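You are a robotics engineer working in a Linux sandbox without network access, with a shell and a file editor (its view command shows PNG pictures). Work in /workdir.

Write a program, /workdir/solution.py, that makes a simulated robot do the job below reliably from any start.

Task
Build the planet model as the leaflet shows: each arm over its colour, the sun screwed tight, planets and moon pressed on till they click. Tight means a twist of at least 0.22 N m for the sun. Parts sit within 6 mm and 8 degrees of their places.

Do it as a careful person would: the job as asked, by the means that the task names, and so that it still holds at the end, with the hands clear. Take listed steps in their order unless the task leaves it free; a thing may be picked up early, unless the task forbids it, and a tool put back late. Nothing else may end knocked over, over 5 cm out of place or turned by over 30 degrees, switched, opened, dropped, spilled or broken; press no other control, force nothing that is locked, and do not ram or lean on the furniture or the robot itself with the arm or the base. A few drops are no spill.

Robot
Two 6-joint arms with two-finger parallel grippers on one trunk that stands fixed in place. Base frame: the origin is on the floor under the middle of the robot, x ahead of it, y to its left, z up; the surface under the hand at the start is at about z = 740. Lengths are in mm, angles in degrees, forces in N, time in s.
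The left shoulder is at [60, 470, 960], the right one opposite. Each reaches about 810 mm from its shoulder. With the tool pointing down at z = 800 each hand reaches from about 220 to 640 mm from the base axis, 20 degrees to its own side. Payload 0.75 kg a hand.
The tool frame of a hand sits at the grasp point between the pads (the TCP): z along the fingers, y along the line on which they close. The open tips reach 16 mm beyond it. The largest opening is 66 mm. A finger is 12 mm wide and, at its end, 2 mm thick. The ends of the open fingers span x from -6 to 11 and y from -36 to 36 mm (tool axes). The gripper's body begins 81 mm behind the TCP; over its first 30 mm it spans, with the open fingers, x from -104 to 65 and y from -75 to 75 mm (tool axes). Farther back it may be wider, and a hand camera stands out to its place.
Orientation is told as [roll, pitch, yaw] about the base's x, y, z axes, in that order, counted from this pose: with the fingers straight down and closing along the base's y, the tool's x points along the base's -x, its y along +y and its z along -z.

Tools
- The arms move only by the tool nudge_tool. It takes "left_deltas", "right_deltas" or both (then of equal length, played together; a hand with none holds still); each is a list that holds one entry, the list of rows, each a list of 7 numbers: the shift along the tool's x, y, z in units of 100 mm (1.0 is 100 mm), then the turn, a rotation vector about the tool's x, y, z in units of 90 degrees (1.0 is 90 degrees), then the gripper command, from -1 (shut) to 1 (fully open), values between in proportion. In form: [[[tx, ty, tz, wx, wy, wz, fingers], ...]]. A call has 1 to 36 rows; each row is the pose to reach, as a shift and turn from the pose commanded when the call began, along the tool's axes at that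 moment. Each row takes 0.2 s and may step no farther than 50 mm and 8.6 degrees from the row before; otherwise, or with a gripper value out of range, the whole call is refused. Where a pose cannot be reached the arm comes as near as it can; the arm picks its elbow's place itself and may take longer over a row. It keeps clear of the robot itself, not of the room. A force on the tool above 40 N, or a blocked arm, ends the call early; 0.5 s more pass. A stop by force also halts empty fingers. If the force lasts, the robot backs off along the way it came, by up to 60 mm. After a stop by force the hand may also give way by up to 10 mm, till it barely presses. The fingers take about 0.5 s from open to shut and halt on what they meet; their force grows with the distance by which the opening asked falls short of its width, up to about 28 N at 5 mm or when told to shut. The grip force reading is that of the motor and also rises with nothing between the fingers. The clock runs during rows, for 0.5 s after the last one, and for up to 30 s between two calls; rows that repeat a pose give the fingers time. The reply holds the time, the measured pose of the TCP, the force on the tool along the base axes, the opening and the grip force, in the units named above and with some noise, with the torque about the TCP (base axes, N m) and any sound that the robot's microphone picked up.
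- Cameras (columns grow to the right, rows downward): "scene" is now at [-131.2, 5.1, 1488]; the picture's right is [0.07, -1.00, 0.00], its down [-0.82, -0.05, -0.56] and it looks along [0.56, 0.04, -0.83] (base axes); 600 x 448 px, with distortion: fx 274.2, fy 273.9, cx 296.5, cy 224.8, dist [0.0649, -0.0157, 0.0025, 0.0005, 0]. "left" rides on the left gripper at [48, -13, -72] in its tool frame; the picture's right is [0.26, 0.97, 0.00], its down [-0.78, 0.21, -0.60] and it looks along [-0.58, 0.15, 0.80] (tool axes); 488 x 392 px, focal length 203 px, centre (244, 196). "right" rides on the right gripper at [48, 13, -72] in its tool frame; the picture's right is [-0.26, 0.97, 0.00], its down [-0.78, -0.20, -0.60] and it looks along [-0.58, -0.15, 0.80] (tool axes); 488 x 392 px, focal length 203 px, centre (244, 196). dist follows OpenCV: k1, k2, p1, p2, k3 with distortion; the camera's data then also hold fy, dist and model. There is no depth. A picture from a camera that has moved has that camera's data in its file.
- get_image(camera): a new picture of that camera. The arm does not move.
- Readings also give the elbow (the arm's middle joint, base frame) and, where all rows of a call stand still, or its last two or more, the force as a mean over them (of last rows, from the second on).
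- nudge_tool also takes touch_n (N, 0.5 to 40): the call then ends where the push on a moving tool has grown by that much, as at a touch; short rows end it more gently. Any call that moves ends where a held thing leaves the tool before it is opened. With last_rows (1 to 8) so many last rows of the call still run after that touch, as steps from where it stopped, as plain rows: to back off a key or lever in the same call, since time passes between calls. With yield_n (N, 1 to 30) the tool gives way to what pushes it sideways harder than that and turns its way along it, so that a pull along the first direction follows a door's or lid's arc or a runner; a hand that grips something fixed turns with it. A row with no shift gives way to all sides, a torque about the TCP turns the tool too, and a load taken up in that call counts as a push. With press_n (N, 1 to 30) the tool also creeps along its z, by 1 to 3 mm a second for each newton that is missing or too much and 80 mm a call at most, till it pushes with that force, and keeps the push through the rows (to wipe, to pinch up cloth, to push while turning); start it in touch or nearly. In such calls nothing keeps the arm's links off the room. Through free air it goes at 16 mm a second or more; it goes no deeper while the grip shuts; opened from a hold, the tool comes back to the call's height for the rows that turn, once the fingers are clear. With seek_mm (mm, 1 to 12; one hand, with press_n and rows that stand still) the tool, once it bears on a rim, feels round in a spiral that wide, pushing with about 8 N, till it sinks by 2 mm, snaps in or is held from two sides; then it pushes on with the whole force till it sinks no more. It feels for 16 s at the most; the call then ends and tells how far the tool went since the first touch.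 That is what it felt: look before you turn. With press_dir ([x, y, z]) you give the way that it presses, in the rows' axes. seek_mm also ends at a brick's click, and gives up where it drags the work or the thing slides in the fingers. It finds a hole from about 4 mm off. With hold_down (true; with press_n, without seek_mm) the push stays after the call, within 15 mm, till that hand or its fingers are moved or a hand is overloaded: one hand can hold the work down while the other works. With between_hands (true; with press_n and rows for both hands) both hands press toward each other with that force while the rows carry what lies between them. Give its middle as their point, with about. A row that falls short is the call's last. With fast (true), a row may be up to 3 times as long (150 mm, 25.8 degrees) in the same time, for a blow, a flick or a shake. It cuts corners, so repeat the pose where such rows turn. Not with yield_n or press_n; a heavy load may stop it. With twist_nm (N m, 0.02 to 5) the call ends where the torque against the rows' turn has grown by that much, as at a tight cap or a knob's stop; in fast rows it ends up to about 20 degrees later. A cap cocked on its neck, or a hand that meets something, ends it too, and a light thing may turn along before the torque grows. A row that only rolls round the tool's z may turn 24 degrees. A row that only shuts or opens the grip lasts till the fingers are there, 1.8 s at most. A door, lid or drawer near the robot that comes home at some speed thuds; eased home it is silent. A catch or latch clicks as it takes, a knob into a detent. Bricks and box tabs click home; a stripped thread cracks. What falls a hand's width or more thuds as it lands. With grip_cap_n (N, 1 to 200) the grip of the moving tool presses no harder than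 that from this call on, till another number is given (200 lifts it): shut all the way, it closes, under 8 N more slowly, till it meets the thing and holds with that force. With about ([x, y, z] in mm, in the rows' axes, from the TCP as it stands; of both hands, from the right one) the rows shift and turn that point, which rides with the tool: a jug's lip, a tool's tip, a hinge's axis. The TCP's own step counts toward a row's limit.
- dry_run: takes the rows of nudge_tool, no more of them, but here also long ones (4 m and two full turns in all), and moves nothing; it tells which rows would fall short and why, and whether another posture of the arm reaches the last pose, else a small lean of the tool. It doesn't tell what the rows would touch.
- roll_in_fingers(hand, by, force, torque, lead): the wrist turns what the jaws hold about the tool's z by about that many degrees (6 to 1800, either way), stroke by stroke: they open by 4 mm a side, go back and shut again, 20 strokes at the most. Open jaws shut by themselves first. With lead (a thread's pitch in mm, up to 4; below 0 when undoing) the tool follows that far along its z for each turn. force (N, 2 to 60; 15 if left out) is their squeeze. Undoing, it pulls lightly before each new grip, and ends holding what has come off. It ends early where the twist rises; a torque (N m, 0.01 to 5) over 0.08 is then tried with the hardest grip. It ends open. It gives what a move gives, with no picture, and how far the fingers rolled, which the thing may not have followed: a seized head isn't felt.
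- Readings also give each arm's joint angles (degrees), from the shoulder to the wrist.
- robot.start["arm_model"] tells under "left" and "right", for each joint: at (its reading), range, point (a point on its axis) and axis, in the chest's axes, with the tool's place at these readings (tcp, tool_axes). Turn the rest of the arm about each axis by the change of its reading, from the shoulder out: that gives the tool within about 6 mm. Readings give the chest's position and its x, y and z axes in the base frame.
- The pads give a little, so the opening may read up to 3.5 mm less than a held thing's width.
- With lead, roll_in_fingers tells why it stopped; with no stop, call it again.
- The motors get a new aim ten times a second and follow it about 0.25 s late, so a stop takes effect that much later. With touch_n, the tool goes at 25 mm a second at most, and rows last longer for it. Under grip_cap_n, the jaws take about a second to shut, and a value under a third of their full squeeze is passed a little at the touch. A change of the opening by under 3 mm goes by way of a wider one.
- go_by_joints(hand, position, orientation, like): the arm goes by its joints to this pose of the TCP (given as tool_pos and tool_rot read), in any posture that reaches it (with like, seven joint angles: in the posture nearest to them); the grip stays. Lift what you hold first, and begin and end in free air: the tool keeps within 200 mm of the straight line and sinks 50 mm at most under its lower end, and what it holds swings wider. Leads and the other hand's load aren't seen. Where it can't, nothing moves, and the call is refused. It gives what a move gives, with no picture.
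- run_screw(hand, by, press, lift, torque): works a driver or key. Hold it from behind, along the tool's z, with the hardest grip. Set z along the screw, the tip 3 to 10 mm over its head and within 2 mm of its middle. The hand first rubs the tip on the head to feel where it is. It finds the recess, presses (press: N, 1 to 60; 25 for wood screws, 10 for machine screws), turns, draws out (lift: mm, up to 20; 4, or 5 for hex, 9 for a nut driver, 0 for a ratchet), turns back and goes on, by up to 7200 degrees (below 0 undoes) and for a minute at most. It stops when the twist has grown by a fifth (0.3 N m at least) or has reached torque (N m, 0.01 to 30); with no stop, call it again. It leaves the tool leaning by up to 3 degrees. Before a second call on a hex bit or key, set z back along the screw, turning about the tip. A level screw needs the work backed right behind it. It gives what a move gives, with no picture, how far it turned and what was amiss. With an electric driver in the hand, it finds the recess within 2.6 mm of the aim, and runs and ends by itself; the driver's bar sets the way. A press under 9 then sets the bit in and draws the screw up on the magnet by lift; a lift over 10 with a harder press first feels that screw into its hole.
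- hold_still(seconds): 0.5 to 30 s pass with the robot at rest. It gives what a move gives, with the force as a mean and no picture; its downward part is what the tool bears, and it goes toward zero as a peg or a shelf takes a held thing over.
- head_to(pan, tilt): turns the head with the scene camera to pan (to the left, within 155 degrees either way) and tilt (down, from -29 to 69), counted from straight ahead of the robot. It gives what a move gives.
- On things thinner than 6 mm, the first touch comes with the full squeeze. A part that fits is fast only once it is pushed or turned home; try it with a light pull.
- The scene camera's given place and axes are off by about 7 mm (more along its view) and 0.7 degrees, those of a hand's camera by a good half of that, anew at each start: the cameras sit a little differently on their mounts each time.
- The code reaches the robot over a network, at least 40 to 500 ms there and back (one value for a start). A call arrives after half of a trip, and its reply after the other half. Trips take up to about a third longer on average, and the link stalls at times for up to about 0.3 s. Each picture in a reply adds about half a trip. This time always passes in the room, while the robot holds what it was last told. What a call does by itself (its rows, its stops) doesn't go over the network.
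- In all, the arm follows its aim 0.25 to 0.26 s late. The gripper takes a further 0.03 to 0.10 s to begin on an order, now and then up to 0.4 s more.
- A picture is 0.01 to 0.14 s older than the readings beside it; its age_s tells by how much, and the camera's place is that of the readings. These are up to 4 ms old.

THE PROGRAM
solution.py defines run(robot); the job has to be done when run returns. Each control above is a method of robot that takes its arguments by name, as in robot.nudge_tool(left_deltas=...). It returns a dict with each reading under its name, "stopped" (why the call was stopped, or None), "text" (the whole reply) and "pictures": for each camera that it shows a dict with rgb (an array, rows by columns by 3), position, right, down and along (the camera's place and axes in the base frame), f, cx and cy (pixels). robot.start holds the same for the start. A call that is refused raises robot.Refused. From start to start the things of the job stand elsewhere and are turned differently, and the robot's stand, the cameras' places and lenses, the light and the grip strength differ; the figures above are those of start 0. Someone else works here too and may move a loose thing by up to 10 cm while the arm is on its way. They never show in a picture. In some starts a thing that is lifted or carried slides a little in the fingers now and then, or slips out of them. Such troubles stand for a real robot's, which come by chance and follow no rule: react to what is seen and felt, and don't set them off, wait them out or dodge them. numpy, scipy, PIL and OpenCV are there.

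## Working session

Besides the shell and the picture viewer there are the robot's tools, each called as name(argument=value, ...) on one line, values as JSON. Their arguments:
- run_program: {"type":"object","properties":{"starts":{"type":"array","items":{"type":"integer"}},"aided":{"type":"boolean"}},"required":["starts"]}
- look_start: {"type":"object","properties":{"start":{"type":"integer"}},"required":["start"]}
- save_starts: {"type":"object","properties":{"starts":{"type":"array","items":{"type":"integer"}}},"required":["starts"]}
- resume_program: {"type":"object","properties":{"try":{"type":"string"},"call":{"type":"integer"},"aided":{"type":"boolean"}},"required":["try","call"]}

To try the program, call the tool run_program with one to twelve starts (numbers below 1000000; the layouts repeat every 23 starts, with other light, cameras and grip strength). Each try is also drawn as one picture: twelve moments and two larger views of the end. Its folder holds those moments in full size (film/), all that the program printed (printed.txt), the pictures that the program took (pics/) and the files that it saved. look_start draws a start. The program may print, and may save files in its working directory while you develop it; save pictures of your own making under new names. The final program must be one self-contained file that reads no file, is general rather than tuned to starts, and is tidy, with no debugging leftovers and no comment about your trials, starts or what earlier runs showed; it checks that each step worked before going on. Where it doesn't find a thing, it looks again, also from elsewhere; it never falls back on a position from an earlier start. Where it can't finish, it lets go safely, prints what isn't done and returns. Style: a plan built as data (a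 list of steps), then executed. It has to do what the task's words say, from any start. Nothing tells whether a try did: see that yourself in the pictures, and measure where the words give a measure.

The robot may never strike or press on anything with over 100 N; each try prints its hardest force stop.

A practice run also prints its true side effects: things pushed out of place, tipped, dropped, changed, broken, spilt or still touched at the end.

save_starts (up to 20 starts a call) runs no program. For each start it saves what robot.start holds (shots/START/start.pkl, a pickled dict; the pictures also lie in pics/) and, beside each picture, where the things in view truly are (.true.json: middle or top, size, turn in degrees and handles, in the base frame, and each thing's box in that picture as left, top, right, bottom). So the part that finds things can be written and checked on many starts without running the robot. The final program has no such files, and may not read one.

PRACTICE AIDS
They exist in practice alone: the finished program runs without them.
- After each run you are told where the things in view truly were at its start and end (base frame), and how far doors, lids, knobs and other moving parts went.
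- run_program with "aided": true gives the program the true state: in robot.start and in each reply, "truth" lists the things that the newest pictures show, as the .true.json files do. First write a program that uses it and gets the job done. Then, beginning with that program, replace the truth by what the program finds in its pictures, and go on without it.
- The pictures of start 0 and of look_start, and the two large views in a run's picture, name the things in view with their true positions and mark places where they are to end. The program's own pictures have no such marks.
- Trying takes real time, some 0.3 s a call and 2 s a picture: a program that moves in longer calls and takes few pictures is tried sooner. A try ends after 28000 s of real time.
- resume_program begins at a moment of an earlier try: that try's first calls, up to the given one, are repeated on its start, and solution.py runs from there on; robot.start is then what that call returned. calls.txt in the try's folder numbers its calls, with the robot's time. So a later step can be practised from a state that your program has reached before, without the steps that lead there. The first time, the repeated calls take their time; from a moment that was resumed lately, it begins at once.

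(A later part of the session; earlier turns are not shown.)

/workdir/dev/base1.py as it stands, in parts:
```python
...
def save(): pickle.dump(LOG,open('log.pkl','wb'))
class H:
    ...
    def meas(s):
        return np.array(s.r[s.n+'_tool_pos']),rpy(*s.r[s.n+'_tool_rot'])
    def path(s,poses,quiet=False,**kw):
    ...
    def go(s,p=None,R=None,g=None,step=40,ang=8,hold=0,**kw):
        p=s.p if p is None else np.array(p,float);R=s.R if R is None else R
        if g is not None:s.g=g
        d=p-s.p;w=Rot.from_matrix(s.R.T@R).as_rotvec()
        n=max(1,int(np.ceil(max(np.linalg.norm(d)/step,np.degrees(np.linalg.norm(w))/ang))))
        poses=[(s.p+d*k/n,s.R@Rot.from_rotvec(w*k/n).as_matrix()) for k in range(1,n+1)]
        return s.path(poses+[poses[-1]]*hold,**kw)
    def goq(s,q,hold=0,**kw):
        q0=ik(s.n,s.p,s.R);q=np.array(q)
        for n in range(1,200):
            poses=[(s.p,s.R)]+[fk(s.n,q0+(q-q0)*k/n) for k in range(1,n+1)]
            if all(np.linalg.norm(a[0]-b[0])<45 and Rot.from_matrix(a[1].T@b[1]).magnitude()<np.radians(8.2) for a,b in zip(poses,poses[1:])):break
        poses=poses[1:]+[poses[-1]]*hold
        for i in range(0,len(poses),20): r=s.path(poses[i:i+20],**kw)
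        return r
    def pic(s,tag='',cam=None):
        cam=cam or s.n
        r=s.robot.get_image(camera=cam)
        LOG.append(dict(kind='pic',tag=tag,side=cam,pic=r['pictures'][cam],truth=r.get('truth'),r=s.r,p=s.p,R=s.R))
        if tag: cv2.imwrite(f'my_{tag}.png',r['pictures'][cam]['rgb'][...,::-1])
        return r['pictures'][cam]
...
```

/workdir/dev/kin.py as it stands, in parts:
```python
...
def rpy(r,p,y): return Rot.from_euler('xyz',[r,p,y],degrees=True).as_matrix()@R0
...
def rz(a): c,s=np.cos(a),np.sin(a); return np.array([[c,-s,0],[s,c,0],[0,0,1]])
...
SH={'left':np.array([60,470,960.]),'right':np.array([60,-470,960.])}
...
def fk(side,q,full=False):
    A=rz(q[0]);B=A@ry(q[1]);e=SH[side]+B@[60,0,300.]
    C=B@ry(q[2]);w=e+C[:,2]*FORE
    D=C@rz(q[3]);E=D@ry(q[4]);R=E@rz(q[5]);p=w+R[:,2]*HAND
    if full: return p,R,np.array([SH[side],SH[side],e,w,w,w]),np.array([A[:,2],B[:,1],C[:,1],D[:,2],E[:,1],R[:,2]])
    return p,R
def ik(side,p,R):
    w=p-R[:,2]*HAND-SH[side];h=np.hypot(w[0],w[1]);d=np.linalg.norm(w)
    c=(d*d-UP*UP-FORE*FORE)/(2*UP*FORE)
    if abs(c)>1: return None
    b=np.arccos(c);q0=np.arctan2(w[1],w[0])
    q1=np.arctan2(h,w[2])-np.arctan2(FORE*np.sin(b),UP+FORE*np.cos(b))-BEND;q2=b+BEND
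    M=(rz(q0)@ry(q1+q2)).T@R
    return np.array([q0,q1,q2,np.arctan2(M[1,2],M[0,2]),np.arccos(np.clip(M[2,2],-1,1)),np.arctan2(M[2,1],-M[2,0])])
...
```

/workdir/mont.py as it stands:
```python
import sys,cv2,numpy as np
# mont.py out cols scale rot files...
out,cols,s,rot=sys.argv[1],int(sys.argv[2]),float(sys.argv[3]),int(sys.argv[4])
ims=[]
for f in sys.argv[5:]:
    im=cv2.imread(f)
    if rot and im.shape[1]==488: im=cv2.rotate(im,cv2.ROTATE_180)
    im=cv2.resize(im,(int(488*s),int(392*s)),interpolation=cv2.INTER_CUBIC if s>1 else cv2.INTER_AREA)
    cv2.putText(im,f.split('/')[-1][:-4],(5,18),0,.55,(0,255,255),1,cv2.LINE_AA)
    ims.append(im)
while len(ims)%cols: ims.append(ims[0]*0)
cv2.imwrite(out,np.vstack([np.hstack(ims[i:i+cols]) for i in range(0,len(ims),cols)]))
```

View /workdir/v/a.png

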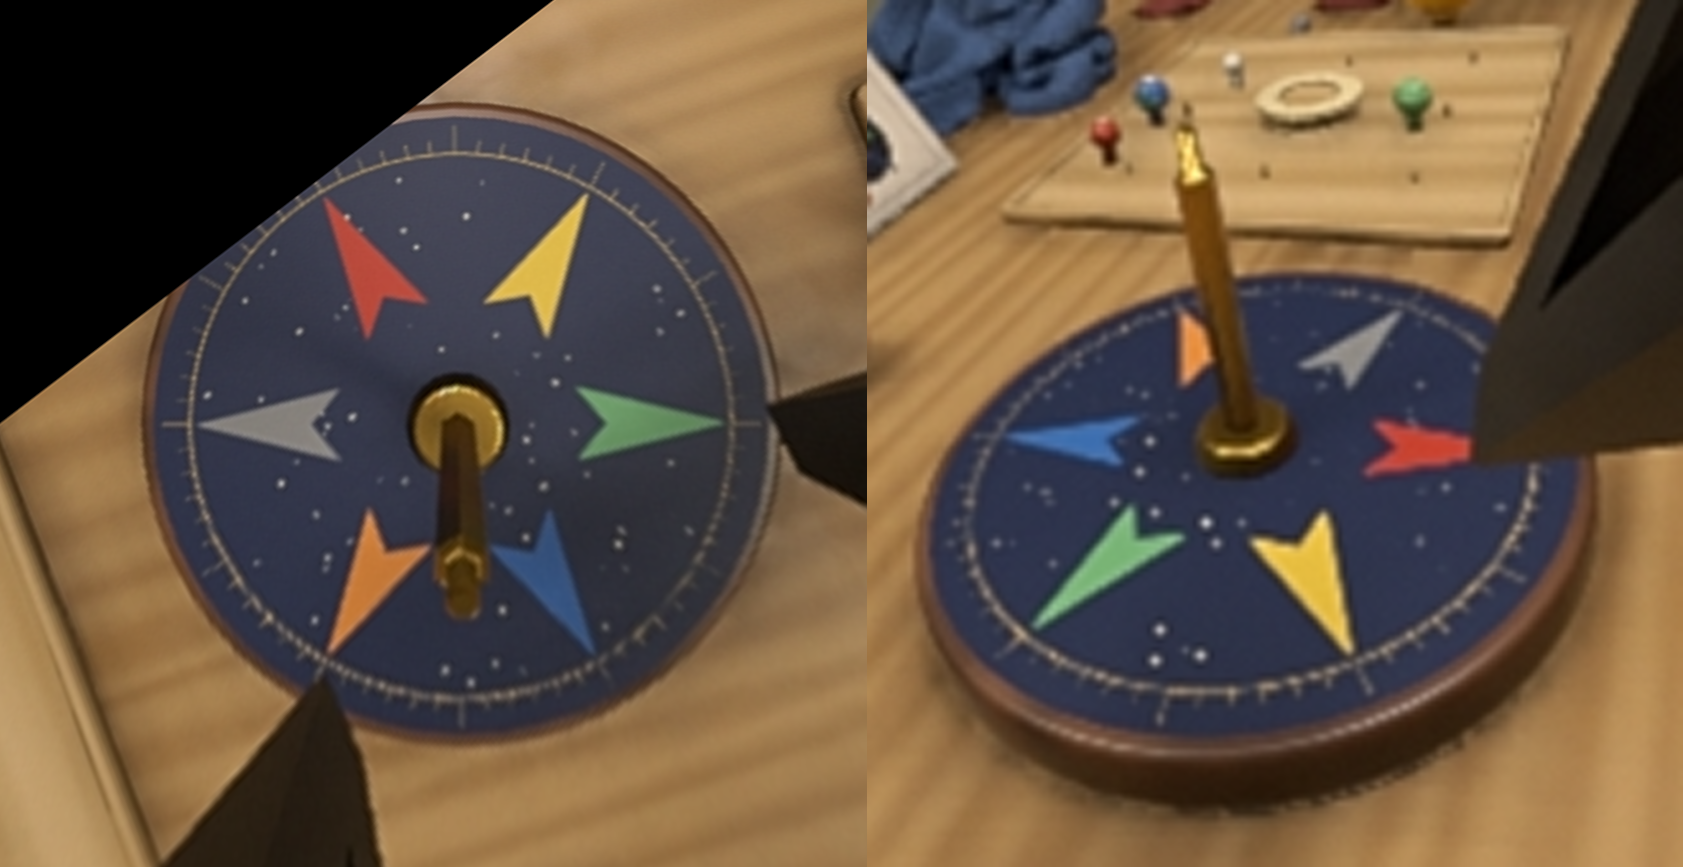

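```bash
cd /workdir; cat > an3.py <<'E'
import sys;sys.path.insert(0,'dev')
from kin import *
np.set_printoptions(precision=1,suppress=True,linewidth=170)
ims=[]
for s in range(23):
  st=pickle.load(open(f'shots/{s}/start.pkl','rb'));o=[]
  for n in('left','right'):
    c=st['pictures'][n];R=rpy(*st[n+'_tool_rot']);Rc=np.array([c['right'],c['down'],c['along']]).T
    t=R.T@(c['position']-st[n+'_tool_pos']);M=R.T@Rc
    if s==0: globals()['M0'+n]=M
    o+=[t,Rot.from_matrix(globals()['M0'+n].T@M).as_rotvec(degrees=True),c['f'],c['cx']]
    im=cv2.resize((255*(c['rgb'][90:250,130:360,::-1]/255)**.6).astype('u1'),None,fx=1.7,fy=1.7,interpolation=cv2.INTER_CUBIC)
    for P in([-6,33,16],[6,33,16],[-6,-33,16],[6,-33,16]):
        X=(np.array(P)-t)@M;uv=X[:2]/X[2]*c['f']+[c['cx'],c['cy']]
        cv2.circle(im,tuple(((uv-[130,90])*1.7).astype(int).tolist()),2,(0,0,255),-1)
    if s<6: ims.append(im)
  print(s,*o)
cv2.imwrite('v/a.png',np.vstack([np.hstack(ims[i:i+4]) for i in range(0,12,4)]))
E
python3 an3.py
```

```text
0 [ 47.9 -12.5 -71.2] [0. 0. 0.] 203.0 244.0 [ 47.1  12.6 -73.4] [-0. -0. -0.] 203.0 244.0
1 [ 48.1 -13.4 -71.2] [-0.1  0.2  0. ] 203.0 244.0 [ 48.3  11.4 -73.7] [-0.1  0.1  0.1] 203.0 244.0
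2 [ 48.4 -13.4 -71. ] [-0.2  0.1 -0.1] 203.0 244.0 [ 49.3  10.9 -73.8] [-0.1  0.1  0.1] 203.0 244.0
3 [ 47.7 -13.1 -70.9] [-0.1  0.  -0.1] 203.0 244.0 [ 47.2  11.6 -73.8] [-0.1  0.   0. ] 203.0 244.0
4 [ 48.2 -13.4 -71.5] [ 0.1 -0.  -0.1] 203.0 244.0 [ 48.   11.6 -73.5] [-0.1 -0.1  0. ] 203.0 244.0
5 [ 47.5 -13.  -71.2] [-0.1  0.1 -0.1] 203.0 244.0 [ 46.5  11.8 -73.7] [-0.2  0.  -0. ] 203.0 244.0
6 [ 48.3 -12.5 -71.4] [-0.1 -0.  -0. ] 203.0 244.0 [ 48.   14.3 -73.2] [-0.2 -0.  -0. ] 203.0 244.0
7 [ 48.4 -13.6 -70.6] [-0.1  0.  -0.1] 203.0 244.0 [ 48.9  11.1 -74. ] [-0.2  0.1  0. ] 203.0 244.0
8 [ 48.9 -13.7 -70.5] [-0.1 -0.  -0.1] 203.0 244.0 [ 48.7  11.3 -73.7] [-0.1 -0.   0.1] 203.0 244.0
9 [ 48.2 -13.  -71.6] [-0.1  0.1 -0. ] 203.0 244.0 [ 48.3  11.7 -73.3] [-0.1  0.1  0.1] 203.0 244.0
10 [ 48.7 -13.3 -71.3] [ 0.  -0.  -0.1] 203.0 244.0 [ 49.7  12.2 -73.6] [-0.2  0.   0. ] 203.0 244.0
11 [ 48.2 -12.2 -71. ] [-0.   0.2  0. ] 203.0 244.0 [ 47.8  14.7 -73.8] [-0.   0.1  0.1] 203.0 244.0
12 [ 47.6 -13.6 -71.1] [ 0.   0.1 -0.1] 203.0 244.0 [ 47.8  11.5 -73.5] [-0.1  0.  -0. ] 203.0 244.0
13 [ 47.7 -12.7 -71.3] [-0.2  0.  -0. ] 203.0 244.0 [ 47.   12.9 -73.6] [-0.2 -0.   0.1] 203.0 244.0
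14 [ 49.1 -13.  -71.3] [-0.1  0.  -0.1] 203.0 244.0 [ 49.6  13.1 -73.4] [-0.2 -0.  -0. ] 203.0 244.0
15 [ 47.8 -13.  -71.5] [-0.   0.1 -0.1] 203.0 244.0 [ 47.   12.2 -73.6] [-0.1  0.1 -0. ] 203.0 244.0
16 [ 48.9 -13.1 -71.4] [-0.1  0.1 -0.1] 203.0 244.0 [ 49.9  12.8 -73.5] [-0.1  0.1 -0. ] 203.0 244.0
17 [ 47.9 -12.3 -71. ] [-0.1  0.  -0.2] 203.0 244.0 [ 47.4  14.2 -74. ] [-0.2 -0.  -0.2] 203.0 244.0
18 [ 48.  -13.  -71.1] [-0.2 -0.1  0.1] 203.0 244.0 [ 47.5  11.7 -73.4] [-0.2  0.   0.1] 203.0 244.0
19 [ 48.2 -12.4 -71.5] [-0.   0.  -0.1] 203.0 244.0 [ 47.4  13.4 -73.6] [-0.1  0.   0.1] 203.0 244.0
20 [ 47.6 -13.2 -71.2] [-0.1  0.1 -0.1] 203.0 244.0 [ 47.1  11.9 -73.6] [-0.1  0.1 -0. ] 203.0 244.0
21 [ 48.2 -12.4 -71.5] [-0.   0.1 -0.1] 203.0 244.0 [ 47.7  14.  -73.4] [-0.   0.1 -0.1] 203.0 244.0
22 [ 48.8 -13.  -71. ] [-0.1  0.1 -0.1] 203.0 244.0 [ 49.9  11.7 -73.9] [-0.1  0.1 -0. ] 203.0 244.0
```

View /workdir/v/a.png

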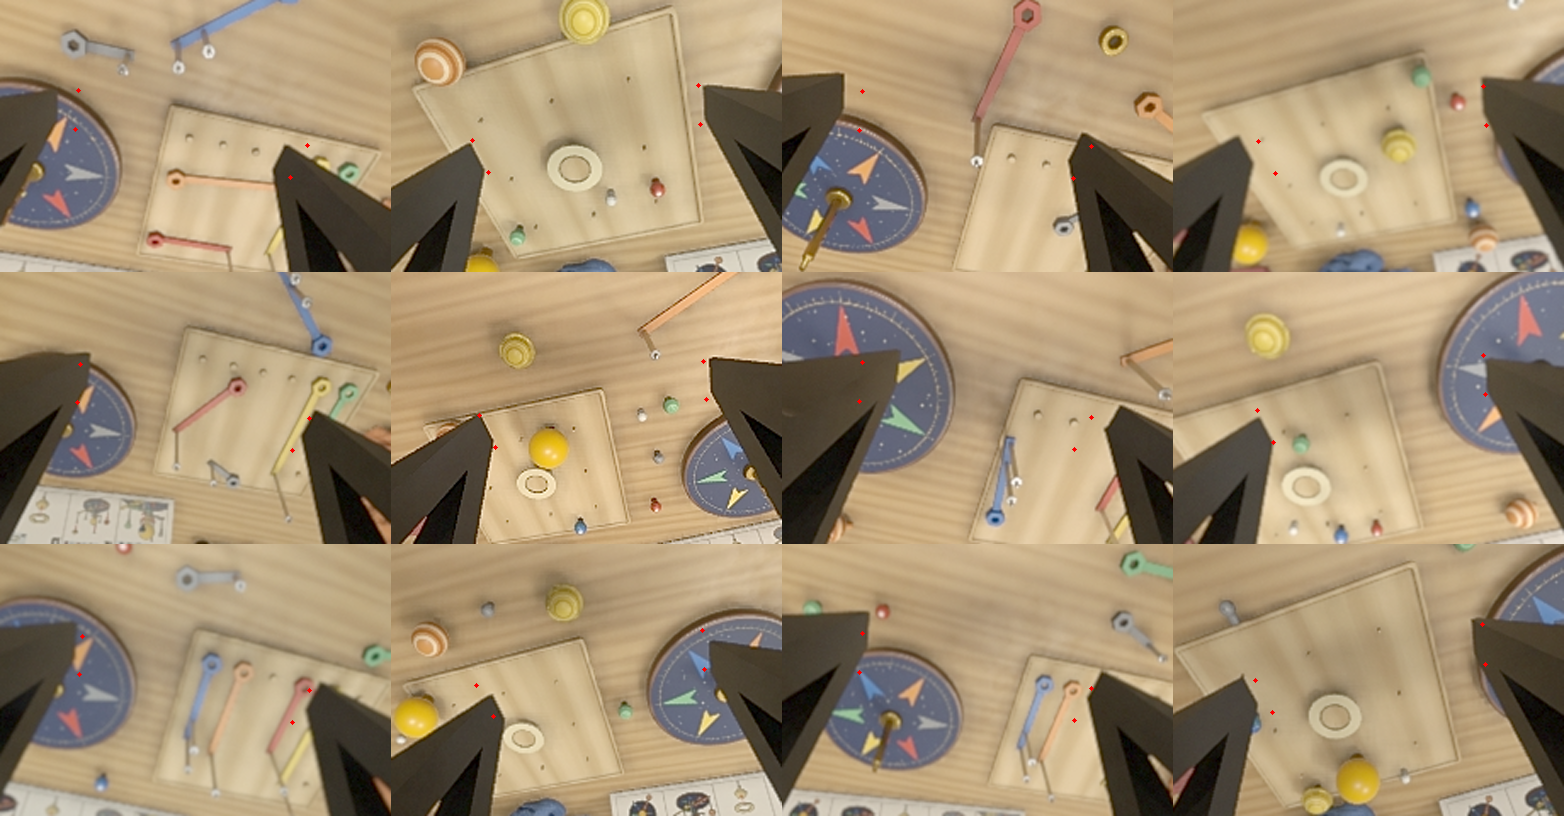

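```bash
cd /workdir; cat > an4.py <<'E'
import sys;sys.path.insert(0,'dev')
from kin import *
from scipy.ndimage import map_coordinates
from scipy.optimize import least_squares
np.set_printoptions(precision=2,suppress=True,linewidth=170)
def proj(P,t,R): X=(P-t)@R;return X[...,:2]/X[...,2:]*203+[244,196]
def arrows(g):
    tip,wr,ww,nr=g;P=[];T=[];K=[]
    poly=np.array([[tip,0,0],[wr,ww,0],[nr,0,0],[wr,-ww,0]])
    for k in range(6):
        for i in range(4):
            a,b=poly[i],poly[(i+1)%4];n=10 if i in(0,3) else 3
            for s in (np.linspace(.2,.9,n) if i==0 else np.linspace(.1,.8,n) if i==3 else np.linspace(.3,.7,n)):
                P.append(rz(k*np.pi/3)@(a+(b-a)*s));T.append(rz(k*np.pi/3)@(b-a)/np.linalg.norm(b-a));K.append(k)
    return np.array(P),np.array(T),np.array(K)
COL=np.array([[90,170,100],[230,190,50],[200,50,45],[130,130,135],[225,130,60],[50,100,190.]]);BG=np.array([50,52,80.])
def measure(img,uv,n,d,w):
    s=np.arange(-w-1,w+1.01,.5);p=uv[:,None]+n[:,None]*s[:,None]
    v=cv2.remap(img,p[...,0].astype('f4'),p[...,1].astype('f4'),cv2.INTER_CUBIC,borderValue=(0,0,0))
    f=np.einsum('ijk,ik->ij',v,d);g=f[:,:-2]-f[:,2:];g=g[:,:-2]*.25+g[:,1:-1]*.5+g[:,2:]*.25;s=s[2:-2]
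    i=np.clip(g.argmax(1),1,len(s)-2);r=np.arange(len(i));a,b,c=g[r,i-1],g[r,i],g[r,i+1]
    off=s[i]+.5*np.clip(.5*(a-c)/(a-2*b+c-1e-9),-1,1)
    out=v[r,np.minimum(i+2+4,v.shape[1]-1)]
    return off,b,out
def fit(img,t,R,g,ws=(14,10,6,3,2,2)):
    P,T,K=arrows(g);img=img.astype('f4');d=COL[K]-BG;d=d/(d*d).sum(1,keepdims=True)
    for w in ws:
        uv=proj(P,t,R);n=proj(P+np.cross(T,[0,0,1])*.1,t,R)-uv;tt=proj(P+T*.1,t,R)-uv;tt/=np.linalg.norm(tt,axis=1,keepdims=True)
        n-=tt*(n*tt).sum(1,keepdims=True);n/=np.linalg.norm(n,axis=1,keepdims=True)
        off,b,out=measure(img,uv,n,d,w);ok=(b>.12)&(out[:,2]>out[:,0]+5)&(uv>4).all(1)&(uv<[484,388]).all(1)
        m=uv+n*off[:,None]
        def res(x):
            r=((proj(P,t+x[:3],Rot.from_rotvec(x[3:6]/200).as_matrix()@R)-m)*n).sum(1)[ok]+x[6]
            return np.r_[r,x[:6]*(.2 if w>6 else .001),x[6]*3]
        o=least_squares(res,np.zeros(7),loss='cauchy',f_scale=w/6);x=o.x
        t=t+x[:3];R=Rot.from_rotvec(x[3:6]/200).as_matrix()@R
    return t,R,m,n,ok&(abs(((proj(P,t,R)-m)*n).sum(1)+x[6])<.6),np.median(abs(o.fun)),x[6]
def coarse(img,t,R):
    # template match in the rectified plane
    g=np.arange(-150,150,2.);X,Y=np.meshgrid(g,g);uv=proj(np.stack([X,Y,0*X],-1),t,R).astype('f4')
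    a=cv2.remap(img,uv[...,0],uv[...,1],cv2.INTER_LINEAR).astype('f4');best=None
    for an in range(-8,9,2):
        tp=np.zeros((100,100,3),'f4');tp[:]=[170,125,75];cv2.circle(tp,(50,50),48,BG.tolist(),-1)
        for k in range(6): cv2.fillPoly(tp,[((np.array([[82,0,0],[37,11,0],[45,0,0],[37,-11,0]])@rz(k*np.pi/3+np.radians(an)).T)[:,:2]/2+50).round().astype('i4')],COL[k].tolist())
        f=lambda z:np.dstack([z[...,0]-z[...,2],z[...,1]-z[...,0]])
        m=cv2.matchTemplate(f(a),f(tp),cv2.TM_CCOEFF_NORMED);_,v,_,loc=cv2.minMaxLoc(m)
        if best is None or v>best[0]: best=(v,an,np.array([loc[0]*2-50,loc[1]*2-50,0.]))
    Z=rz(np.radians(-best[1]));return Z@(t-best[2]),Z@R
if __name__=='__main__':
    L=[l for l in pickle.load(open('runs/005_start3/log.pkl','rb')) if l['kind']=='pic' and l['side']!='scene']
    D=np.array([450,23,756.]);Z=rz(np.radians(69));g=[82,37,11,45]
    for it in range(2):
      O=[]
      for l in L:
        c=l['pic'];Rc=Z.T@np.array([c['right'],c['down'],c['along']]).T;t=Z.T@(c['position']-D)
        t,R=coarse(c['rgb'],t,Rc);t,R,m,n,ok,e,bias=fit(c['rgb'],t,R,g,(8,6,4,3,2,2))
        O.append((t,R,m,n,ok,bias));l['t']=t;l['Rc']=R;l['n']=ok.sum();l['e']=e
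        s=l['side'];Rt=rpy(*l['r'][s+'_tool_rot'])
        if it==1 and (len(O)%4==0 or '_h' in l['tag'] and s=='left'): print(l['tag'],ok.sum(),round(e,2),round(bias,2),Z@t+D-c['position'],Rot.from_matrix(Z@R@(Z@Rc).T).as_rotvec(degrees=True),Rt.T@(c['position']-l['r'][s+'_tool_pos']))
      def res(x):
        P=arrows([82,*x])[0];return np.concatenate([(((proj(P,t,R)-m)*n).sum(1)+b)[ok] for t,R,m,n,ok,b in O])
      g=[82,*least_squares(res,g[1:]).x];print(g)
    pickle.dump(L,open('cal3.pkl','wb'))
E
time python3 an4.py
```

```text
[82, np.float64(36.11245270167975), np.float64(11.231798224891536), np.float64(45.711254335974154)]
left3 141 0.06 0.13 [11.93  0.79  8.  ] [-0.87  2.   -0.57] [ 47.5  -13.31 -71.01]
left7 113 0.07 0.12 [ 6.69 -3.58  5.29] [-0.86  2.63 -1.6 ] [ 47.65 -13.31 -71.5 ]
left11 135 0.06 0.12 [ 2.07 -3.05  5.38] [-1.33  2.14 -1.46] [ 47.67 -13.3  -71.13]
left15 137 0.06 0.16 [-5.15  0.48  2.99] [-1.84  1.71 -1.55] [ 47.32 -12.47 -71.64]
left19 151 0.07 0.17 [-7.82  4.14  1.45] [-2.18  1.58 -1.48] [ 47.87 -11.76 -71.74]
left23 151 0.06 0.18 [-7.78  6.84 -1.18] [-1.77  1.14 -0.22] [ 49.83 -13.64 -71.02]
left_h01 144 0.06 0.19 [-4.61 -2.79  3.77] [-1.44  1.86 -0.81] [ 47.98 -12.79 -71.05]
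left_h0-1 144 0.07 0.19 [-4.49 -2.19  4.01] [-1.49  1.9  -0.78] [ 47.4  -12.2  -71.03]
left_h11 143 0.06 0.19 [-3.96 -2.9   4.16] [-1.47  2.02 -0.76] [ 47.82 -12.7  -71.91]
left_h1-1 145 0.07 0.2 [-4.94 -2.69  3.2 ] [-1.41  1.76 -0.75] [ 47.62 -12.69 -70.93]
left_h21 145 0.08 0.2 [-4.87 -2.6   4.13] [-1.49  1.85 -0.73] [ 47.7  -12.48 -71.03]
left_h2-1 145 0.05 0.2 [-4.56 -2.82  3.63] [-1.42  1.78 -0.83] [ 48.2  -12.6  -71.13]
left_h31 143 0.06 0.2 [-4.87 -2.16  3.22] [-1.44  1.7  -0.81] [ 47.76 -13.36 -71.11]
left_h3-1 147 0.09 0.18 [-4.64 -2.49  4.19] [-1.47  1.88 -0.8 ] [ 47.4  -12.15 -71.03]
left_h41 146 0.09 0.17 [-4.64 -2.54  3.68] [-1.49  1.9  -0.77] [ 47.47 -12.53 -70.9 ]
left_h4-1 146 0.09 0.19 [-4.62 -1.92  3.38] [-1.55  1.79 -0.77] [ 48.29 -13.01 -71.1 ]
left_h51 142 0.08 0.17 [-4.32 -1.64  3.96] [-1.64  1.95 -0.8 ] [ 47.64 -12.66 -71.15]
left_h5-1 147 0.07 0.21 [-5.16 -3.24  3.59] [-1.37  1.79 -0.69] [ 47.67 -12.21 -71.17]
right0 151 0.1 0.34 [  6.64 -10.25  -1.55] [ 3.37  0.89 -2.45] [ 49.31  11.74 -73.12]
right4 154 0.08 0.29 [ 5.26 -7.08 -6.45] [ 2.73  3.04 -0.89] [ 50.16  12.69 -73.61]
right8 128 0.1 0.27 [ 4.2  -8.18 -6.23] [ 3.41  3.18 -0.14] [ 49.07  11.89 -73.29]
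right12 130 0.09 0.26 [ 2.34 -8.4  -5.66] [ 3.45  2.76 -1.04] [ 49.42  11.97 -73.06]
right16 132 0.09 0.24 [ 1.26 -8.68 -3.82] [ 3.67  2.6  -0.2 ] [ 48.31  11.26 -73.64]
right20 139 0.08 0.21 [-0.43 -6.62 -1.27] [ 3.35  2.22 -0.26] [ 46.66  11.42 -73.18]
right24 149 0.09 0.27 [ 3.06 -5.57 -2.08] [ 1.83  1.4  -3.21] [ 46.99  12.7  -74.28]
right_h0-1 146 0.09 0.25 [ 0.63 -7.86 -3.77] [ 3.33  2.93 -0.87] [ 48.53  11.28 -73.41]
right_h2-1 144 0.09 0.25 [ 0.82 -7.67 -3.96] [ 3.26  2.95 -0.88] [ 48.48  11.02 -73.45]
right_h4-1 143 0.09 0.24 [ 0.59 -7.74 -3.73] [ 3.26  2.92 -0.9 ] [ 48.83  11.14 -73.83]
[82, np.float64(35.90006387225279), np.float64(11.302063867796543), np.float64(45.853320202028215)]
real	0m6.582s
user	0m6.737s
sys	0m0.156s
```

```bash
cd /workdir; cat > an5.py <<'E'
import sys;sys.path.insert(0,'dev')
from kin import *
from scipy.optimize import least_squares
np.set_printoptions(precision=2,suppress=True,linewidth=170)
L=pickle.load(open('cal3.pkl','rb'))
def grav(side,q):
    p,R,P,A=fk(side,q,True)
    ms=[(1,(P[1]+P[2])/2,.8),(2,(P[2]+P[3])/2,.8),(5,P[3]+R[:,2]*90,.7)]
    return np.array([sum(np.cross((c-P[j])/1000,[0,0,-9.8*m])@A[j] for k,c,m in ms if k>=j) for j in range(6)])
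for side in('left','right'):
  LL=[l for l in L if l['side']==side and l['n']>100][:30]
  for src in('tool','cam'):
    Q=[];M=[];tt=[]
    for l in LL:
        c=l['pic'];Rt=rpy(*l['r'][side+'_tool_rot']);Rc=np.array([c['right'],c['down'],c['along']]).T
        M.append(Rt.T@Rc);tt.append(Rt.T@(c['position']-l['r'][side+'_tool_pos']))
    M=Rot.from_matrix(M).mean().as_matrix();t0=np.mean(tt,0)
    for l in LL:
        c=l['pic'];Rc=np.array([c['right'],c['down'],c['along']]).T
        Q.append(ik(side,np.array(l['r'][side+'_tool_pos']),rpy(*l['r'][side+'_tool_rot'])) if src=='tool' else ik(side,c['position']-Rc@M.T@t0,Rc@M.T))
    G=[grav(side,q) for q in Q]
    names=['dq']*6+['ct']*3+['cr']*3+['scale']+['dial']*4+['grav']*6+['baser']*2+['tcpr']*3
    for use in(['dq','ct','cr','scale','dial'],['dq','ct','cr','scale','dial','grav'],['dq','ct','cr','scale','dial','baser'],['ct','cr','scale','dial','tcpr'],['dq','ct','cr','scale','dial','grav','baser'],['dq','ct','cr','scale','dial','grav','baser','tcpr']):
      mask=np.isin(names,use)
      def res(y):
        x=np.zeros(len(names));x[mask]=y;o=[]
        Z=rz(np.radians(69+x[16]));D=np.array([450,23,756.])+x[13:16]
        for l,q,g in zip(LL,Q,G):
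            p,R=fk(side,q+np.radians(x[:6]+x[17:23]*g));B=Rot.from_rotvec([x[23],x[24],0],degrees=True).as_matrix();p=B@(p-SH[side])+SH[side];R=B@R
            R=Rot.from_rotvec(x[25:28],degrees=True).as_matrix()@R
            t=p+R@(t0+x[6:9]);Rc=R@M@Rot.from_rotvec(x[9:12],degrees=True).as_matrix()
            tm=Z@l['t']*(1+x[12]/100)+D;Rm=Z@l['Rc']
            # position residual at the dial
            o.append(np.r_[Rc@Rm.T@(D-tm)+t-D,Rot.from_matrix(Rc@Rm.T).as_rotvec(degrees=True)*3])
        return np.r_[np.ravel(o),y*.02,x[[13,14,16]]*2,x[9:12]*.5]
      o=least_squares(res,np.zeros(mask.sum()));r=o.fun[:6*len(LL)].reshape(-1,6);x=np.zeros(len(names));x[mask]=o.x
      print(side,src,use[4:],'rms',r.std(0)/[1,1,1,3,3,3]);
      if src=='cam':print('     ',' '.join(f'{n}{x[np.array(names)==n]}' for n in use))
E
time python3 an5.py
```

```text
left tool ['dial'] rms [0.48 0.49 0.56 0.11 0.15 0.06]
left tool ['dial', 'grav'] rms [0.46 0.49 0.52 0.11 0.14 0.06]
left tool ['dial', 'baser'] rms [0.4  0.45 0.56 0.1  0.13 0.07]
left tool ['tcpr'] rms [0.71 0.89 1.21 0.27 0.16 0.42]
left tool ['dial', 'grav', 'baser'] rms [0.39 0.44 0.51 0.09 0.12 0.07]
left tool ['dial', 'grav', 'baser', 'tcpr'] rms [0.39 0.44 0.51 0.09 0.12 0.07]
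left cam ['dial'] rms [0.27 0.3  0.36 0.09 0.14 0.06]
      dq[ 1.18 -0.16 -0.05 -2.97  0.62  2.45] ct[ -1.42 -10.17  -4.04] cr[-0.43  0.39  0.32] scale[-0.23] dial[ 0.37 -0.45  4.05  0.15]
left cam ['dial', 'grav'] rms [0.24 0.29 0.27 0.1  0.13 0.06]
      dq[ 1.18 -0.73  0.84 -2.98  0.72  2.46] ct[ -1.25 -10.26  -5.03] cr[-0.41  0.41  0.32] scale[0.04] dial[ 0.1  -0.13  5.82  0.14] grav[ 0.    0.05 -0.26  0.26  0.06  0.  ]
left cam ['dial', 'baser'] rms [0.2  0.19 0.37 0.07 0.12 0.04]
      dq[ 1.18 -0.05  0.03 -2.77  0.54  2.58] ct[ -1.58 -10.29  -3.19] cr[-0.45  0.47  0.37] scale[-0.33] dial[ 0.39 -0.45  3.17  0.  ] baser[-0.31  0.17]
left cam ['tcpr'] rms [0.68 0.81 1.1  0.24 0.17 0.39]
      ct[-0.05 -8.12 -1.75] cr[-0.7  -1.93  4.01] scale[-0.55] dial[ 0.26 -2.51  1.07  0.91] tcpr[-1.88  2.98  4.3 ]
left cam ['dial', 'grav', 'baser'] rms [0.18 0.16 0.3  0.08 0.12 0.04]
      dq[ 1.18 -0.43  0.6  -2.78  0.64  2.59] ct[ -1.49 -10.36  -3.98] cr[-0.42  0.48  0.38] scale[-0.13] dial[ 0.12 -0.14  4.89 -0.01] grav[ 0.    0.04 -0.15  0.48  0.01  0.  ] baser[-0.41  0.07]
left cam ['dial', 'grav', 'baser', 'tcpr'] rms [0.17 0.14 0.29 0.08 0.12 0.04]
      dq[ 1.15 -0.52  0.6  -2.71  0.61  2.61] ct[ -1.42 -10.42  -3.99] cr[-0.44  0.48  0.38] scale[-0.09] dial[ 0.12 -0.14  4.61 -0.02] grav[-0.    0.04 -0.15  0.32 -0.02 -0.  ] baser[-0.22  0.03] tcpr[-0.16  0.19  0.04]
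right tool ['dial'] rms [0.59 0.41 0.57 0.16 0.15 0.12]
right tool ['dial', 'grav'] rms [0.51 0.39 0.44 0.11 0.12 0.12]
right tool ['dial', 'baser'] rms [0.44 0.36 0.49 0.12 0.13 0.12]
right tool ['tcpr'] rms [1.46 1.02 2.29 0.39 0.41 0.49]
right tool ['dial', 'grav', 'baser'] rms [0.39 0.36 0.38 0.1  0.12 0.11]
right tool ['dial', 'grav', 'baser', 'tcpr'] rms [0.38 0.35 0.39 0.1  0.11 0.11]
right cam ['dial'] rms [0.4  0.32 0.41 0.11 0.09 0.06]
      dq[-1.56 -0.3   0.65  4.18 -0.56 -1.32] ct[ 2.67 -1.54  2.51] cr[-0.55  0.35  0.26] scale[-1.32] dial[0.27 0.33 4.55 0.03]
right cam ['dial', 'grav'] rms [0.33 0.33 0.36 0.09 0.08 0.07]
      dq[-1.51 -0.43 -0.23  4.11 -0.64 -1.23] ct[ 2.82 -1.73  0.94] cr[-0.51  0.38  0.28] scale[-1.17] dial[ 0.12  0.15  5.67 -0.  ] grav[ 0.    0.01  0.31 -0.77 -0.28  0.  ]
right cam ['dial', 'baser'] rms [0.27 0.25 0.26 0.07 0.07 0.06]
      dq[-1.5   0.16  0.63  4.37 -0.58 -1.06] ct[ 2.94 -1.87  0.93] cr[-0.48  0.46  0.35] scale[-1.13] dial[ 0.29  0.39  5.9  -0.17] baser[ 0.09 -0.64]
right cam ['tcpr'] rms [1.39 0.94 2.21 0.38 0.45 0.45]
      ct[ 1.17 -2.73  6.9 ] cr[-0.7   2.83 -4.22] scale[-3.52] dial[-0.04  0.29  5.81 -2.11] tcpr[ 3.49  3.97 -8.14]
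right cam ['dial', 'grav', 'baser'] rms [0.22 0.24 0.19 0.08 0.08 0.06]
      dq[-1.49 -0.28  0.41  4.36 -0.55 -1.01] ct[ 3.23 -1.89 -0.63] cr[-0.48  0.47  0.35] scale[-0.84] dial[ 0.11  0.17  7.19 -0.21] grav[ 0.    0.02  0.09 -0.24 -0.23 -0.  ] baser[-0.05 -0.52]
right cam ['dial', 'grav', 'baser', 'tcpr'] rms [0.2  0.25 0.2  0.08 0.07 0.06]
      dq[-1.49 -0.29  0.5   4.37 -0.53 -0.99] ct[ 3.33 -1.86 -1.07] cr[-0.48  0.47  0.35] scale[-0.72] dial[ 0.1   0.15  4.66 -0.2 ] grav[ 0.    0.01  0.06 -0.32 -0.28 -0.  ] baser[-0.41 -0.31] tcpr[ 0.26 -0.15  0.03]
real	0m13.444s
user	0m13.494s
sys	0m0.077s
```

```bash
cd /workdir; cat > an6.py <<'E'
import sys;sys.path.insert(0,'dev')
from kin import *
np.set_printoptions(precision=2,suppress=True,linewidth=170)
L=pickle.load(open('cal3.pkl','rb'))
for side in('left','right'):
  LL=[l for l in L if l['side']==side][:27]
  A=[];b=[]
  for l in LL:
    c=l['pic'];Rt=rpy(*l['r'][side+'_tool_rot']);A.append(np.c_[Rt,np.eye(3)]);b.append(c['position']-l['r'][side+'_tool_pos'])
  A=np.vstack(A);b=np.ravel(b);x=np.linalg.lstsq(A,b)[0];print(x,(A@x-b).reshape(-1,3).std(0))
  res=(A@x-b).reshape(-1,3)
  for i,l in enumerate(LL[:27:2]):
    j=np.array(l['r'][side+'_joint angles']);sg=-1 if side=='left' else 1
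    q=np.radians([sg*j[0],j[1],j[3],sg*j[4],j[5],sg*j[6]]);p,R=fk(side,q);c=l['pic']
    print(p-l['r'][side+'_tool_pos'],R.T@(c['position']-p),res[2*i],np.array(l['r'][side+'_tool_pos'])-l['p'],c['age_s'])
E
time python3 an6.py
```

```text
[ 48.47 -13.08 -73.84   0.68  -0.26  -2.81] [0.45 0.6  0.38]
[-0.13 -0.4  -0.8 ] [ 48.38 -13.15 -71.53] [-0.26  0.85 -0.07] [-1.8   6.39  2.25] 0.039
[-0.12 -0.61  0.05] [ 48.1  -12.7  -71.03] [-0.24  0.21 -0.23] [-0.22  2.3   3.35] 0.016
[ 0.36 -0.26  0.33] [ 48.22 -12.59 -70.77] [ 0.11  0.18 -0.06] [1.56 2.99 2.36] 0.037
[ 0.21 -0.2  -0.07] [ 49.19 -10.81 -71.93] [ 1.1  -1.37 -0.08] [ 2.95 -1.28 -5.87] 0.016
[ 0.45  0.22 -0.67] [ 48.28 -13.3  -71.92] [ 0.02 -0.21 -0.21] [  0.85  -0.22 -16.51] 0.015
[0.61 0.06 0.45] [ 48.75 -12.5  -70.19] [ 0.02 -0.    0.4 ] [ -2.42   0.79 -14.9 ] 0.046
[ 0.07 -0.37  0.43] [ 48.33 -12.76 -71.05] [ 0.38 -0.19 -0.41] [  0.91   1.3  -15.54] 0.047
[ 0.57  0.28 -0.49] [ 49.14 -13.21 -71.11] [-0.1  -0.58  0.4 ] [ -1.33  -2.62 -12.11] 0.048
[ 0.09 -0.35  0.05] [ 49.03 -13.02 -70.25] [ 0.77 -0.42  0.67] [  1.65   1.36 -10.49] 0.045
[ 0.66 -0.48  0.11] [ 48.89 -12.76 -71.15] [-0.47  0.96 -0.31] [-2.5   1.12  1.62] 0.047
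[ 0.51 -0.4   0.32] [ 50.65 -14.48 -71.29] [ 0.85 -0.68  0.38] [-0.52 -3.57 -7.57] 0.028
[ 0.05 -0.39 -0.03] [ 48.71 -12.34 -71.13] [-0.12  0.12 -0.04] [1.12 0.72 2.16] 0.017
[ 0.2  -0.21 -0.56] [ 48.56 -12.03 -71.31] [-0.46  1.04  0.03] [-1.35  0.4   3.73] 0.018
[0.44 0.22 0.03] [ 47.99 -13.27 -70.76] [0.12 0.1  0.26] [0.7 0.9 3.6] 0.02
[ 48.38  12.68 -72.83   0.98  -1.06   0.76] [0.42 0.39 0.35]
[ 0.33 -0.12 -0.72] [ 48.82  11.61 -73.6 ] [-0.29 -0.78  0.38] [-3.25 -1.3   3.5 ] 0.04
[ 0.17  0.48 -0.22] [ 49.64  12.36 -74.24] [0.23 0.24 0.36] [-0.32  2.85 -6.  ] 0.041
[ 0.47  0.08 -0.  ] [ 49.98  12.95 -73.64] [-0.3   0.12 -0.12] [-0.66 -2.24  4.59] 0.03
[ 0.29  0.69 -0.2 ] [ 50.38  12.8  -74.51] [-0.37 -0.01 -0.71] [-0.48 -1.8  -6.06] 0.029
[ 0.09  0.29 -0.37] [ 49.42  12.16 -73.58] [ 0.17 -0.41  0.3 ] [-0.43 -0.49  4.26] 0.017
[ 0.01  0.37 -0.12] [ 49.8   11.53 -73.88] [-0.08  0.13 -0.12] [ 0.55 -1.2   4.31] 0.029
[ 0.36  0.1  -0.09] [ 49.68  12.29 -73.12] [0.48 0.11 0.61] [  0.82  -1.06 -16.4 ] 0.038
[ 0.21  0.2  -0.47] [ 49.33  12.32 -74.26] [ 1.03 -0.03 -0.04] [  2.21  -0.64 -10.5 ] 0.015
[-0.42  0.38  0.13] [ 48.26  10.83 -73.52] [-0.08 -0.13 -0.05] [-0.07  0.29  4.63] 0.037
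[-0.21  0.27 -0.36] [ 47.91  11.36 -73.29] [-0.13 -0.7   0.44] [-2.79 -0.39  3.98] 0.037
[ 0.57  0.22 -0.05] [ 47.27  11.26 -73.22] [-0.87 -0.    0.42] [-2.11  1.32  3.25] 0.029
[-0.29  0.08 -0.61] [ 46.86  11.55 -74.17] [-0.28  0.1  -0.04] [ 1.44 -1.51  3.78] 0.04
[0.35 0.37 0.03] [ 47.1   12.38 -74.56] [ 0.15  0.42 -0.32] [ 2.24  0.33 -7.79] 0.018
[0.48 0.21 0.06] [ 48.9   11.08 -73.88] [-0.41  0.13 -0.35] [-0.2 -0.3  4.2] 0.044
real	0m0.338s
user	0m0.472s
sys	0m0.061s
```

```bash
cd /workdir; cat > dev/base2.py <<'E'
CAL={'left':dict(dq=[1.18,-.2,.0,-2.85,.6,2.5],ct=[46.5,-23.1,-74.5]),'right':dict(dq=[-1.52,-.1,.65,4.25,-.57,-1.15],ct=[51.5,10,-72.5])}
def tq(h):  # true joints
    return ik(h.n,*h.meas())+np.radians(CAL[h.n]['dq'])
def tpose(h): return fk(h.n,tq(h))
def topose(h,p,R):
    q=ik(h.n,np.array(p,float),R)
    assert q is not None,('reach',p)
    return q-np.radians(CAL[h.n]['dq'])
def tgoq(h,p,R,**kw): return h.goq(topose(h,p,R),**kw)
def tgo(h,p,R,off=0,**kw):
    a,b=fk(h.n,topose(h,p,R));return h.go(a+off,b,**kw)
def fine(h,p,R,n=3):
    # approach from above, shifting the whole path by the error that remains
    p=np.array(p,float);off=np.zeros(3);Rc=R
    for i in range(n):
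        a,b=fk(h.n,topose(h,p+off,Rc));t=np.cross([0,0,1],p-SH[h.n]);t/=np.linalg.norm(t)
        h.path([(a+[0,0,30]+t*6,b)]*3+[(a+np.array([0,0,30*s])+t*6*max(0,2*s-1),b) for s in(.75,.5,.3,.15,.05,0,0)],quiet=True)
        tp,tR=tpose(h);e=p-tp;er=Rot.from_matrix(R@tR.T)
        print('  fine',e.round(2),er.as_rotvec(degrees=True).round(2))
        if np.linalg.norm(e)<.5:break
        off+=e;Rc=er.as_matrix()@Rc
def aim(n,at,dist,elev,az=None):
    # tool pose whose camera looks at a point between the fingers' line of sight
    at=np.array(at,float)
    if az is None: az=np.degrees(np.arctan2(*(at-SH[n])[1::-1]))
    R=rpy(0,-(90-elev-15),az);d=R@np.array([-.26,0,.966]);return at-d*dist-R@np.array(CAL[n]['ct']),R
E
cat dev/kin.py dev/base1.py dev/base2.py > solution.py; cat >> solution.py <<'E'
def run(robot):
    L,Rr=H(robot,'left'),H(robot,'right')
    for h,sg in((L,1),(Rr,-1)):
        tgoq(h,[260,sg*200,900] if sg<0 else [250,150,900],rpy(0,10,sg*-60),hold=2)
        for g in(1,.3,-.3,-1):
            h.go(g=g,hold=6,quiet=True);h.pic(f'f_{h.n}{g}')
        h.go(g=1,hold=3)
    # the left hand seen by the right one
    tgoq(Rr,[300,-130,960],rpy(0,-55,85),hold=2)
    for i,y in enumerate((0,-90,90,-45)):
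        tgoq(L,[330,130,930],rpy(0,0,y-30),hold=3);L.pic();Rr.pic(f'hand{i}')
    tgoq(L,[300,300,1000],rpy(0,0,0));tgoq(Rr,[300,-300,1000],rpy(0,0,0))
    for i,(at,d,e) in enumerate([([450,23,850],130,20),([450,23,850],125,65),([440,370,752],140,35),([376,490,760],150,35)]):
        p,R=aim('left',at,d,e);tgoq(L,p+[0,0,80],R,quiet=True);tgo(L,p,R,hold=3);L.pic(f'l{i}');tgo(L,p+[0,0,100],R,quiet=True)
    tgoq(L,[300,300,1000],rpy(0,0,0))
    for i,(at,d,e) in enumerate([([340,-218,761],140,35),([458,-232,760],130,35),([440,-400,773],160,32),([575,-392,747],130,40)]):
        p,R=aim('right',at,d,e);tgoq(Rr,p+[0,0,80],R,quiet=True);tgo(Rr,p,R,hold=3);Rr.pic(f'r{i}');tgo(Rr,p+[0,0,100],R,quiet=True)
    tgoq(Rr,[300,-300,1000],rpy(0,0,0))
    # the dial by its post
    R=rpy(0,-15,69-120+0)
    tgoq(L,[450,23,910],R);fine(L,[450,23,835],R) if False else None
    tgo(L,[450,23,860],R);fine(L,[450,23,825],R);L.pic('post')
    L.go(g=-1,hold=6);print(robot.hold_still(seconds=1)['left_ft_force']);L.pic('post_g')
    for i in range(4): L.go(L.p+[0,0,12],hold=2)
    print(robot.hold_still(seconds=1)['left_ft_force']);L.pic('lift');L.pic('lift_s','scene')
    L.go(L.p+[-110,0,0],step=20,hold=2)
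    L.go(L.p-[0,0,48],step=10,hold=2);L.go(g=1,hold=4);L.go(L.p+[0,0,100]);L.pic('end_s','scene')
    save()
E
```

```text
(no output)
```

run_program(starts=[3], aided=true)

```text
start 3: the program crashed; ended at 68 s after 43 calls; force stops 0; side effects: none; picture: runs/006_start3/film.png
truly, at the start (base frame, mm): star dial middle [450.0, 23.0, 802.0], turned 69.0 degrees; yellow arm middle [513.0, 370.0, 799.0], turned 0.0 degrees; orange arm middle [323.0, 332.0, 785.0], turned -56.0 degrees; red arm middle [486.0, 330.0, 791.0], turned 0.0 degrees; blue arm middle [531.0, 198.0, 786.0], turned -174.0 degrees; green arm middle [376.0, 517.0, 772.0], turned 83.0 degrees; grey arm middle [694.0, 310.0, 768.0], turned 52.0 degrees; planet ring middle [520.0, -250.0, 757.0], turned -90.0 degrees; brass collar middle [678.0, 193.0, 747.0], turned 102.0 degrees; yellow planet middle [340.0, -218.0, 761.0], turned -80.0 degrees; orange planet middle [642.0, 5.0, 758.0], turned -61.0 degrees; red planet middle [612.0, -186.0, 758.0], turned -111.0 degrees; blue planet middle [607.0, -234.0, 760.0], turned 74.0 degrees; white moon middle [581.0, -292.0, 756.0], turned -137.0 degrees; green planet middle [458.0, -232.0, 760.0], turned -93.0 degrees; grey planet middle [575.0, -392.0, 747.0], turned -34.0 degrees
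truly, at the end (base frame, mm): star dial middle [414.0, 61.0, 802.0], turned 69.0 degrees; yellow arm middle [513.0, 370.0, 799.0], turned 0.0 degrees; orange arm middle [323.0, 332.0, 785.0], turned -56.0 degrees; red arm middle [486.0, 330.0, 791.0], turned 0.0 degrees; blue arm middle [531.0, 198.0, 786.0], turned -174.0 degrees; green arm middle [376.0, 517.0, 772.0], turned 83.0 degrees; planet ring middle [520.0, -250.0, 757.0], turned -90.0 degrees; yellow planet middle [340.0, -218.0, 761.0], turned -80.0 degrees; orange planet middle [642.0, 5.0, 758.0], turned -61.0 degrees; red planet middle [612.0, -186.0, 758.0], turned -111.0 degrees; blue planet middle [607.0, -234.0, 760.0], turned 74.0 degrees; white moon middle [581.0, -292.0, 756.0], turned -137.0 degrees; green planet middle [458.0, -232.0, 760.0], turned -93.0 degrees; grey planet middle [575.0, -392.0, 747.0], turned -34.0 degrees; sun middle [475.0, -390.0, 773.0], turned 149.0 degrees; parts board middle [520.0, -250.0, 749.0], turned -90.0 degrees
.8  0.5 -0.3] F [2.7, 3.1, -0.4] w 66.0 []
right t 31.6 cmd [ 288.6 -126.   956.8] err [-2.3  1.7 -4.6] rot [-0.5  0.8  0.4] F [3.1, 2.4, -1.4] w 66.0 []
left t 33.7 cmd [331.6 128.5 928.7] err [-0.4  1.4  3.4] rot [-0.1  0.  -0.4] F [-2.8, 4.1, 0.3] w 65.9 []
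left t 37.6 cmd [331.6 128.5 928.7] err [ 0.9 -0.3  3.2] rot [-0.5 -0.4  0.3] F [1.4, -1.6, 1.9] w 65.9 []
left t 42.7 cmd [331.6 128.5 928.7] err [0.4 0.3 2. ] rot [-0.2 -0.3 -0.6] F [-0.2, -0.3, 0.7] w 65.9 []
left t 44.3 cmd [331.6 128.5 928.7] err [ 0.1 -0.   2. ] rot [-0.2 -0.4 -0.1] F [-1.5, 2.3, -1.0] w 65.9 []
left t 49.4 cmd [331.6 128.5 928.7] err [-0.1  0.5  1.9] rot [-0.2 -0.2  0.3] F [-1.7, 2.3, -0.5] w 65.9 []
left t 52.5 cmd [304.  301.5 999.2] err [ 1.8 -1.7 -3.3] rot [-0.2  0.  -0.6] F [3.6, -3.3, 0.4] w 65.9 []
right t 57.1 cmd [ 305.  -304.6 1003.3] err [-1.1  0.2 -4.9] rot [0.1 0.7 0.4] F [1.1, 0.8, -2.9] w 66.0 []
left t 62.7 cmd [434.6  57.2 885.8] err [ 2.8 -1.   8.5] rot [-0.6 -0.6  0.1] F [-0.3, 0.1, 0.9] w 65.9 []
left t 64.5 cmd [438.5  57.  989. ] err [ -4.8   0.5 -70.1] rot [ 0.9  1.9 -0. ] F [0.4, -0.8, -0.9] w 65.9 ["left hand out of reach, approached as far as the arm can: row 2 (row 2: the arm can't take that pose from this posture; short by 19.0 mm and 0.0 degrees)"]
left t 65.8 cmd [470.8  30.6 976.4] err [-36.4  25.2 -54.6] rot [-33.6 -26.9  -3.9] F [0.6, 1.3, -1.4] w 65.9 ["left hand out of reach, approached as far as the arm can: row 1 (row 1: the arm can't take that pose from this posture; short by 27.0 mm and 6.0 degrees)"]
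left t 67.5 cmd [470.5  30.6 896.4] err [  0.7 -19.  -14. ] rot [-34.1 -28.   -4.3] F [-1.2, 1.9, 2.2] w 65.9 []
Traceback (most recent call last):
  File "solution.py", line 106, in run
    p,R=aim('left',at,d,e);tgoq(L,p+[0,0,80],R,quiet=True);tgo(L,p,R,hold=3);L.pic(f'l{i}');tgo(L,p+[0,0,100],R,quiet=True)
                                                                                            ~~~^^^^^^^^^^^^^^^^^^^^^^^^^^^^
  File "solution.py", line 77, in tgo
    a,b=fk(h.n,topose(h,p,R));return h.go(a+off,b,**kw)
               ~~~~~~^^^^^^^
  File "solution.py", line 73, in topose
    assert q is not None,('reach',p)
           ^^^^^^^^^^^^^
AssertionError: ('reach', array([471.19043293,  33.84933237, 997.97843306]))
```

```bash
cd /workdir; for r in 005_start3 006_start3; do ls -l --time-style=full-iso runs/$r | awk '{print $7,$9}' | sort | awk 'NR<6||NR%14==0{print} {l=$0} END{print l}' | cut -c1-8,19-; done; grep -n "left t 6[0-9]\|left t 5" runs/006_start3/printed.txt | cut -c1-200 | head -3; python3 mont.py v/a.png 4 0.8 1 runs/006_start3/my_{f_left1,f_left-0.3,f_left-1,f_right0.3,hand0,hand1,hand2,hand3,l0,l1}.png
```

```text
 
00:00:00 calls.txt
00:00:00 film.png
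00:33:49 solution.py
00:33:54 my_scene.png
00:34:13 my_left8.png
00:34:40 my_left22.png
00:35:13 my_left_h51.png
00:37:08 my_right12.png
00:37:40 my_right_h01.png
00:39:31 log.pkl
00:39:45 film
 
00:00:00 calls.txt
00:00:00 film.png
00:45:33 solution.py
00:45:40 my_f_left1.png
00:46:26 my_hand1.png
00:47:12 film
11:left t 52.5 cmd [304.  301.5 999.2] err [ 1.8 -1.7 -3.3] rot [-0.2  0.  -0.6] F [3.6, -3.3, 0.4] w 65.9 []
13:left t 62.7 cmd [434.6  57.2 885.8] err [ 2.8 -1.   8.5] rot [-0.6 -0.6  0.1] F [-0.3, 0.1, 0.9] w 65.9 []
14:left t 64.5 cmd [438.5  57.  989. ] err [ -4.8   0.5 -70.1] rot [ 0.9  1.9 -0. ] F [0.4, -0.8, -0.9] w 65.9 ["left hand out of reach, approached as far as the arm can: row 2 (row 2: the arm can't t
```

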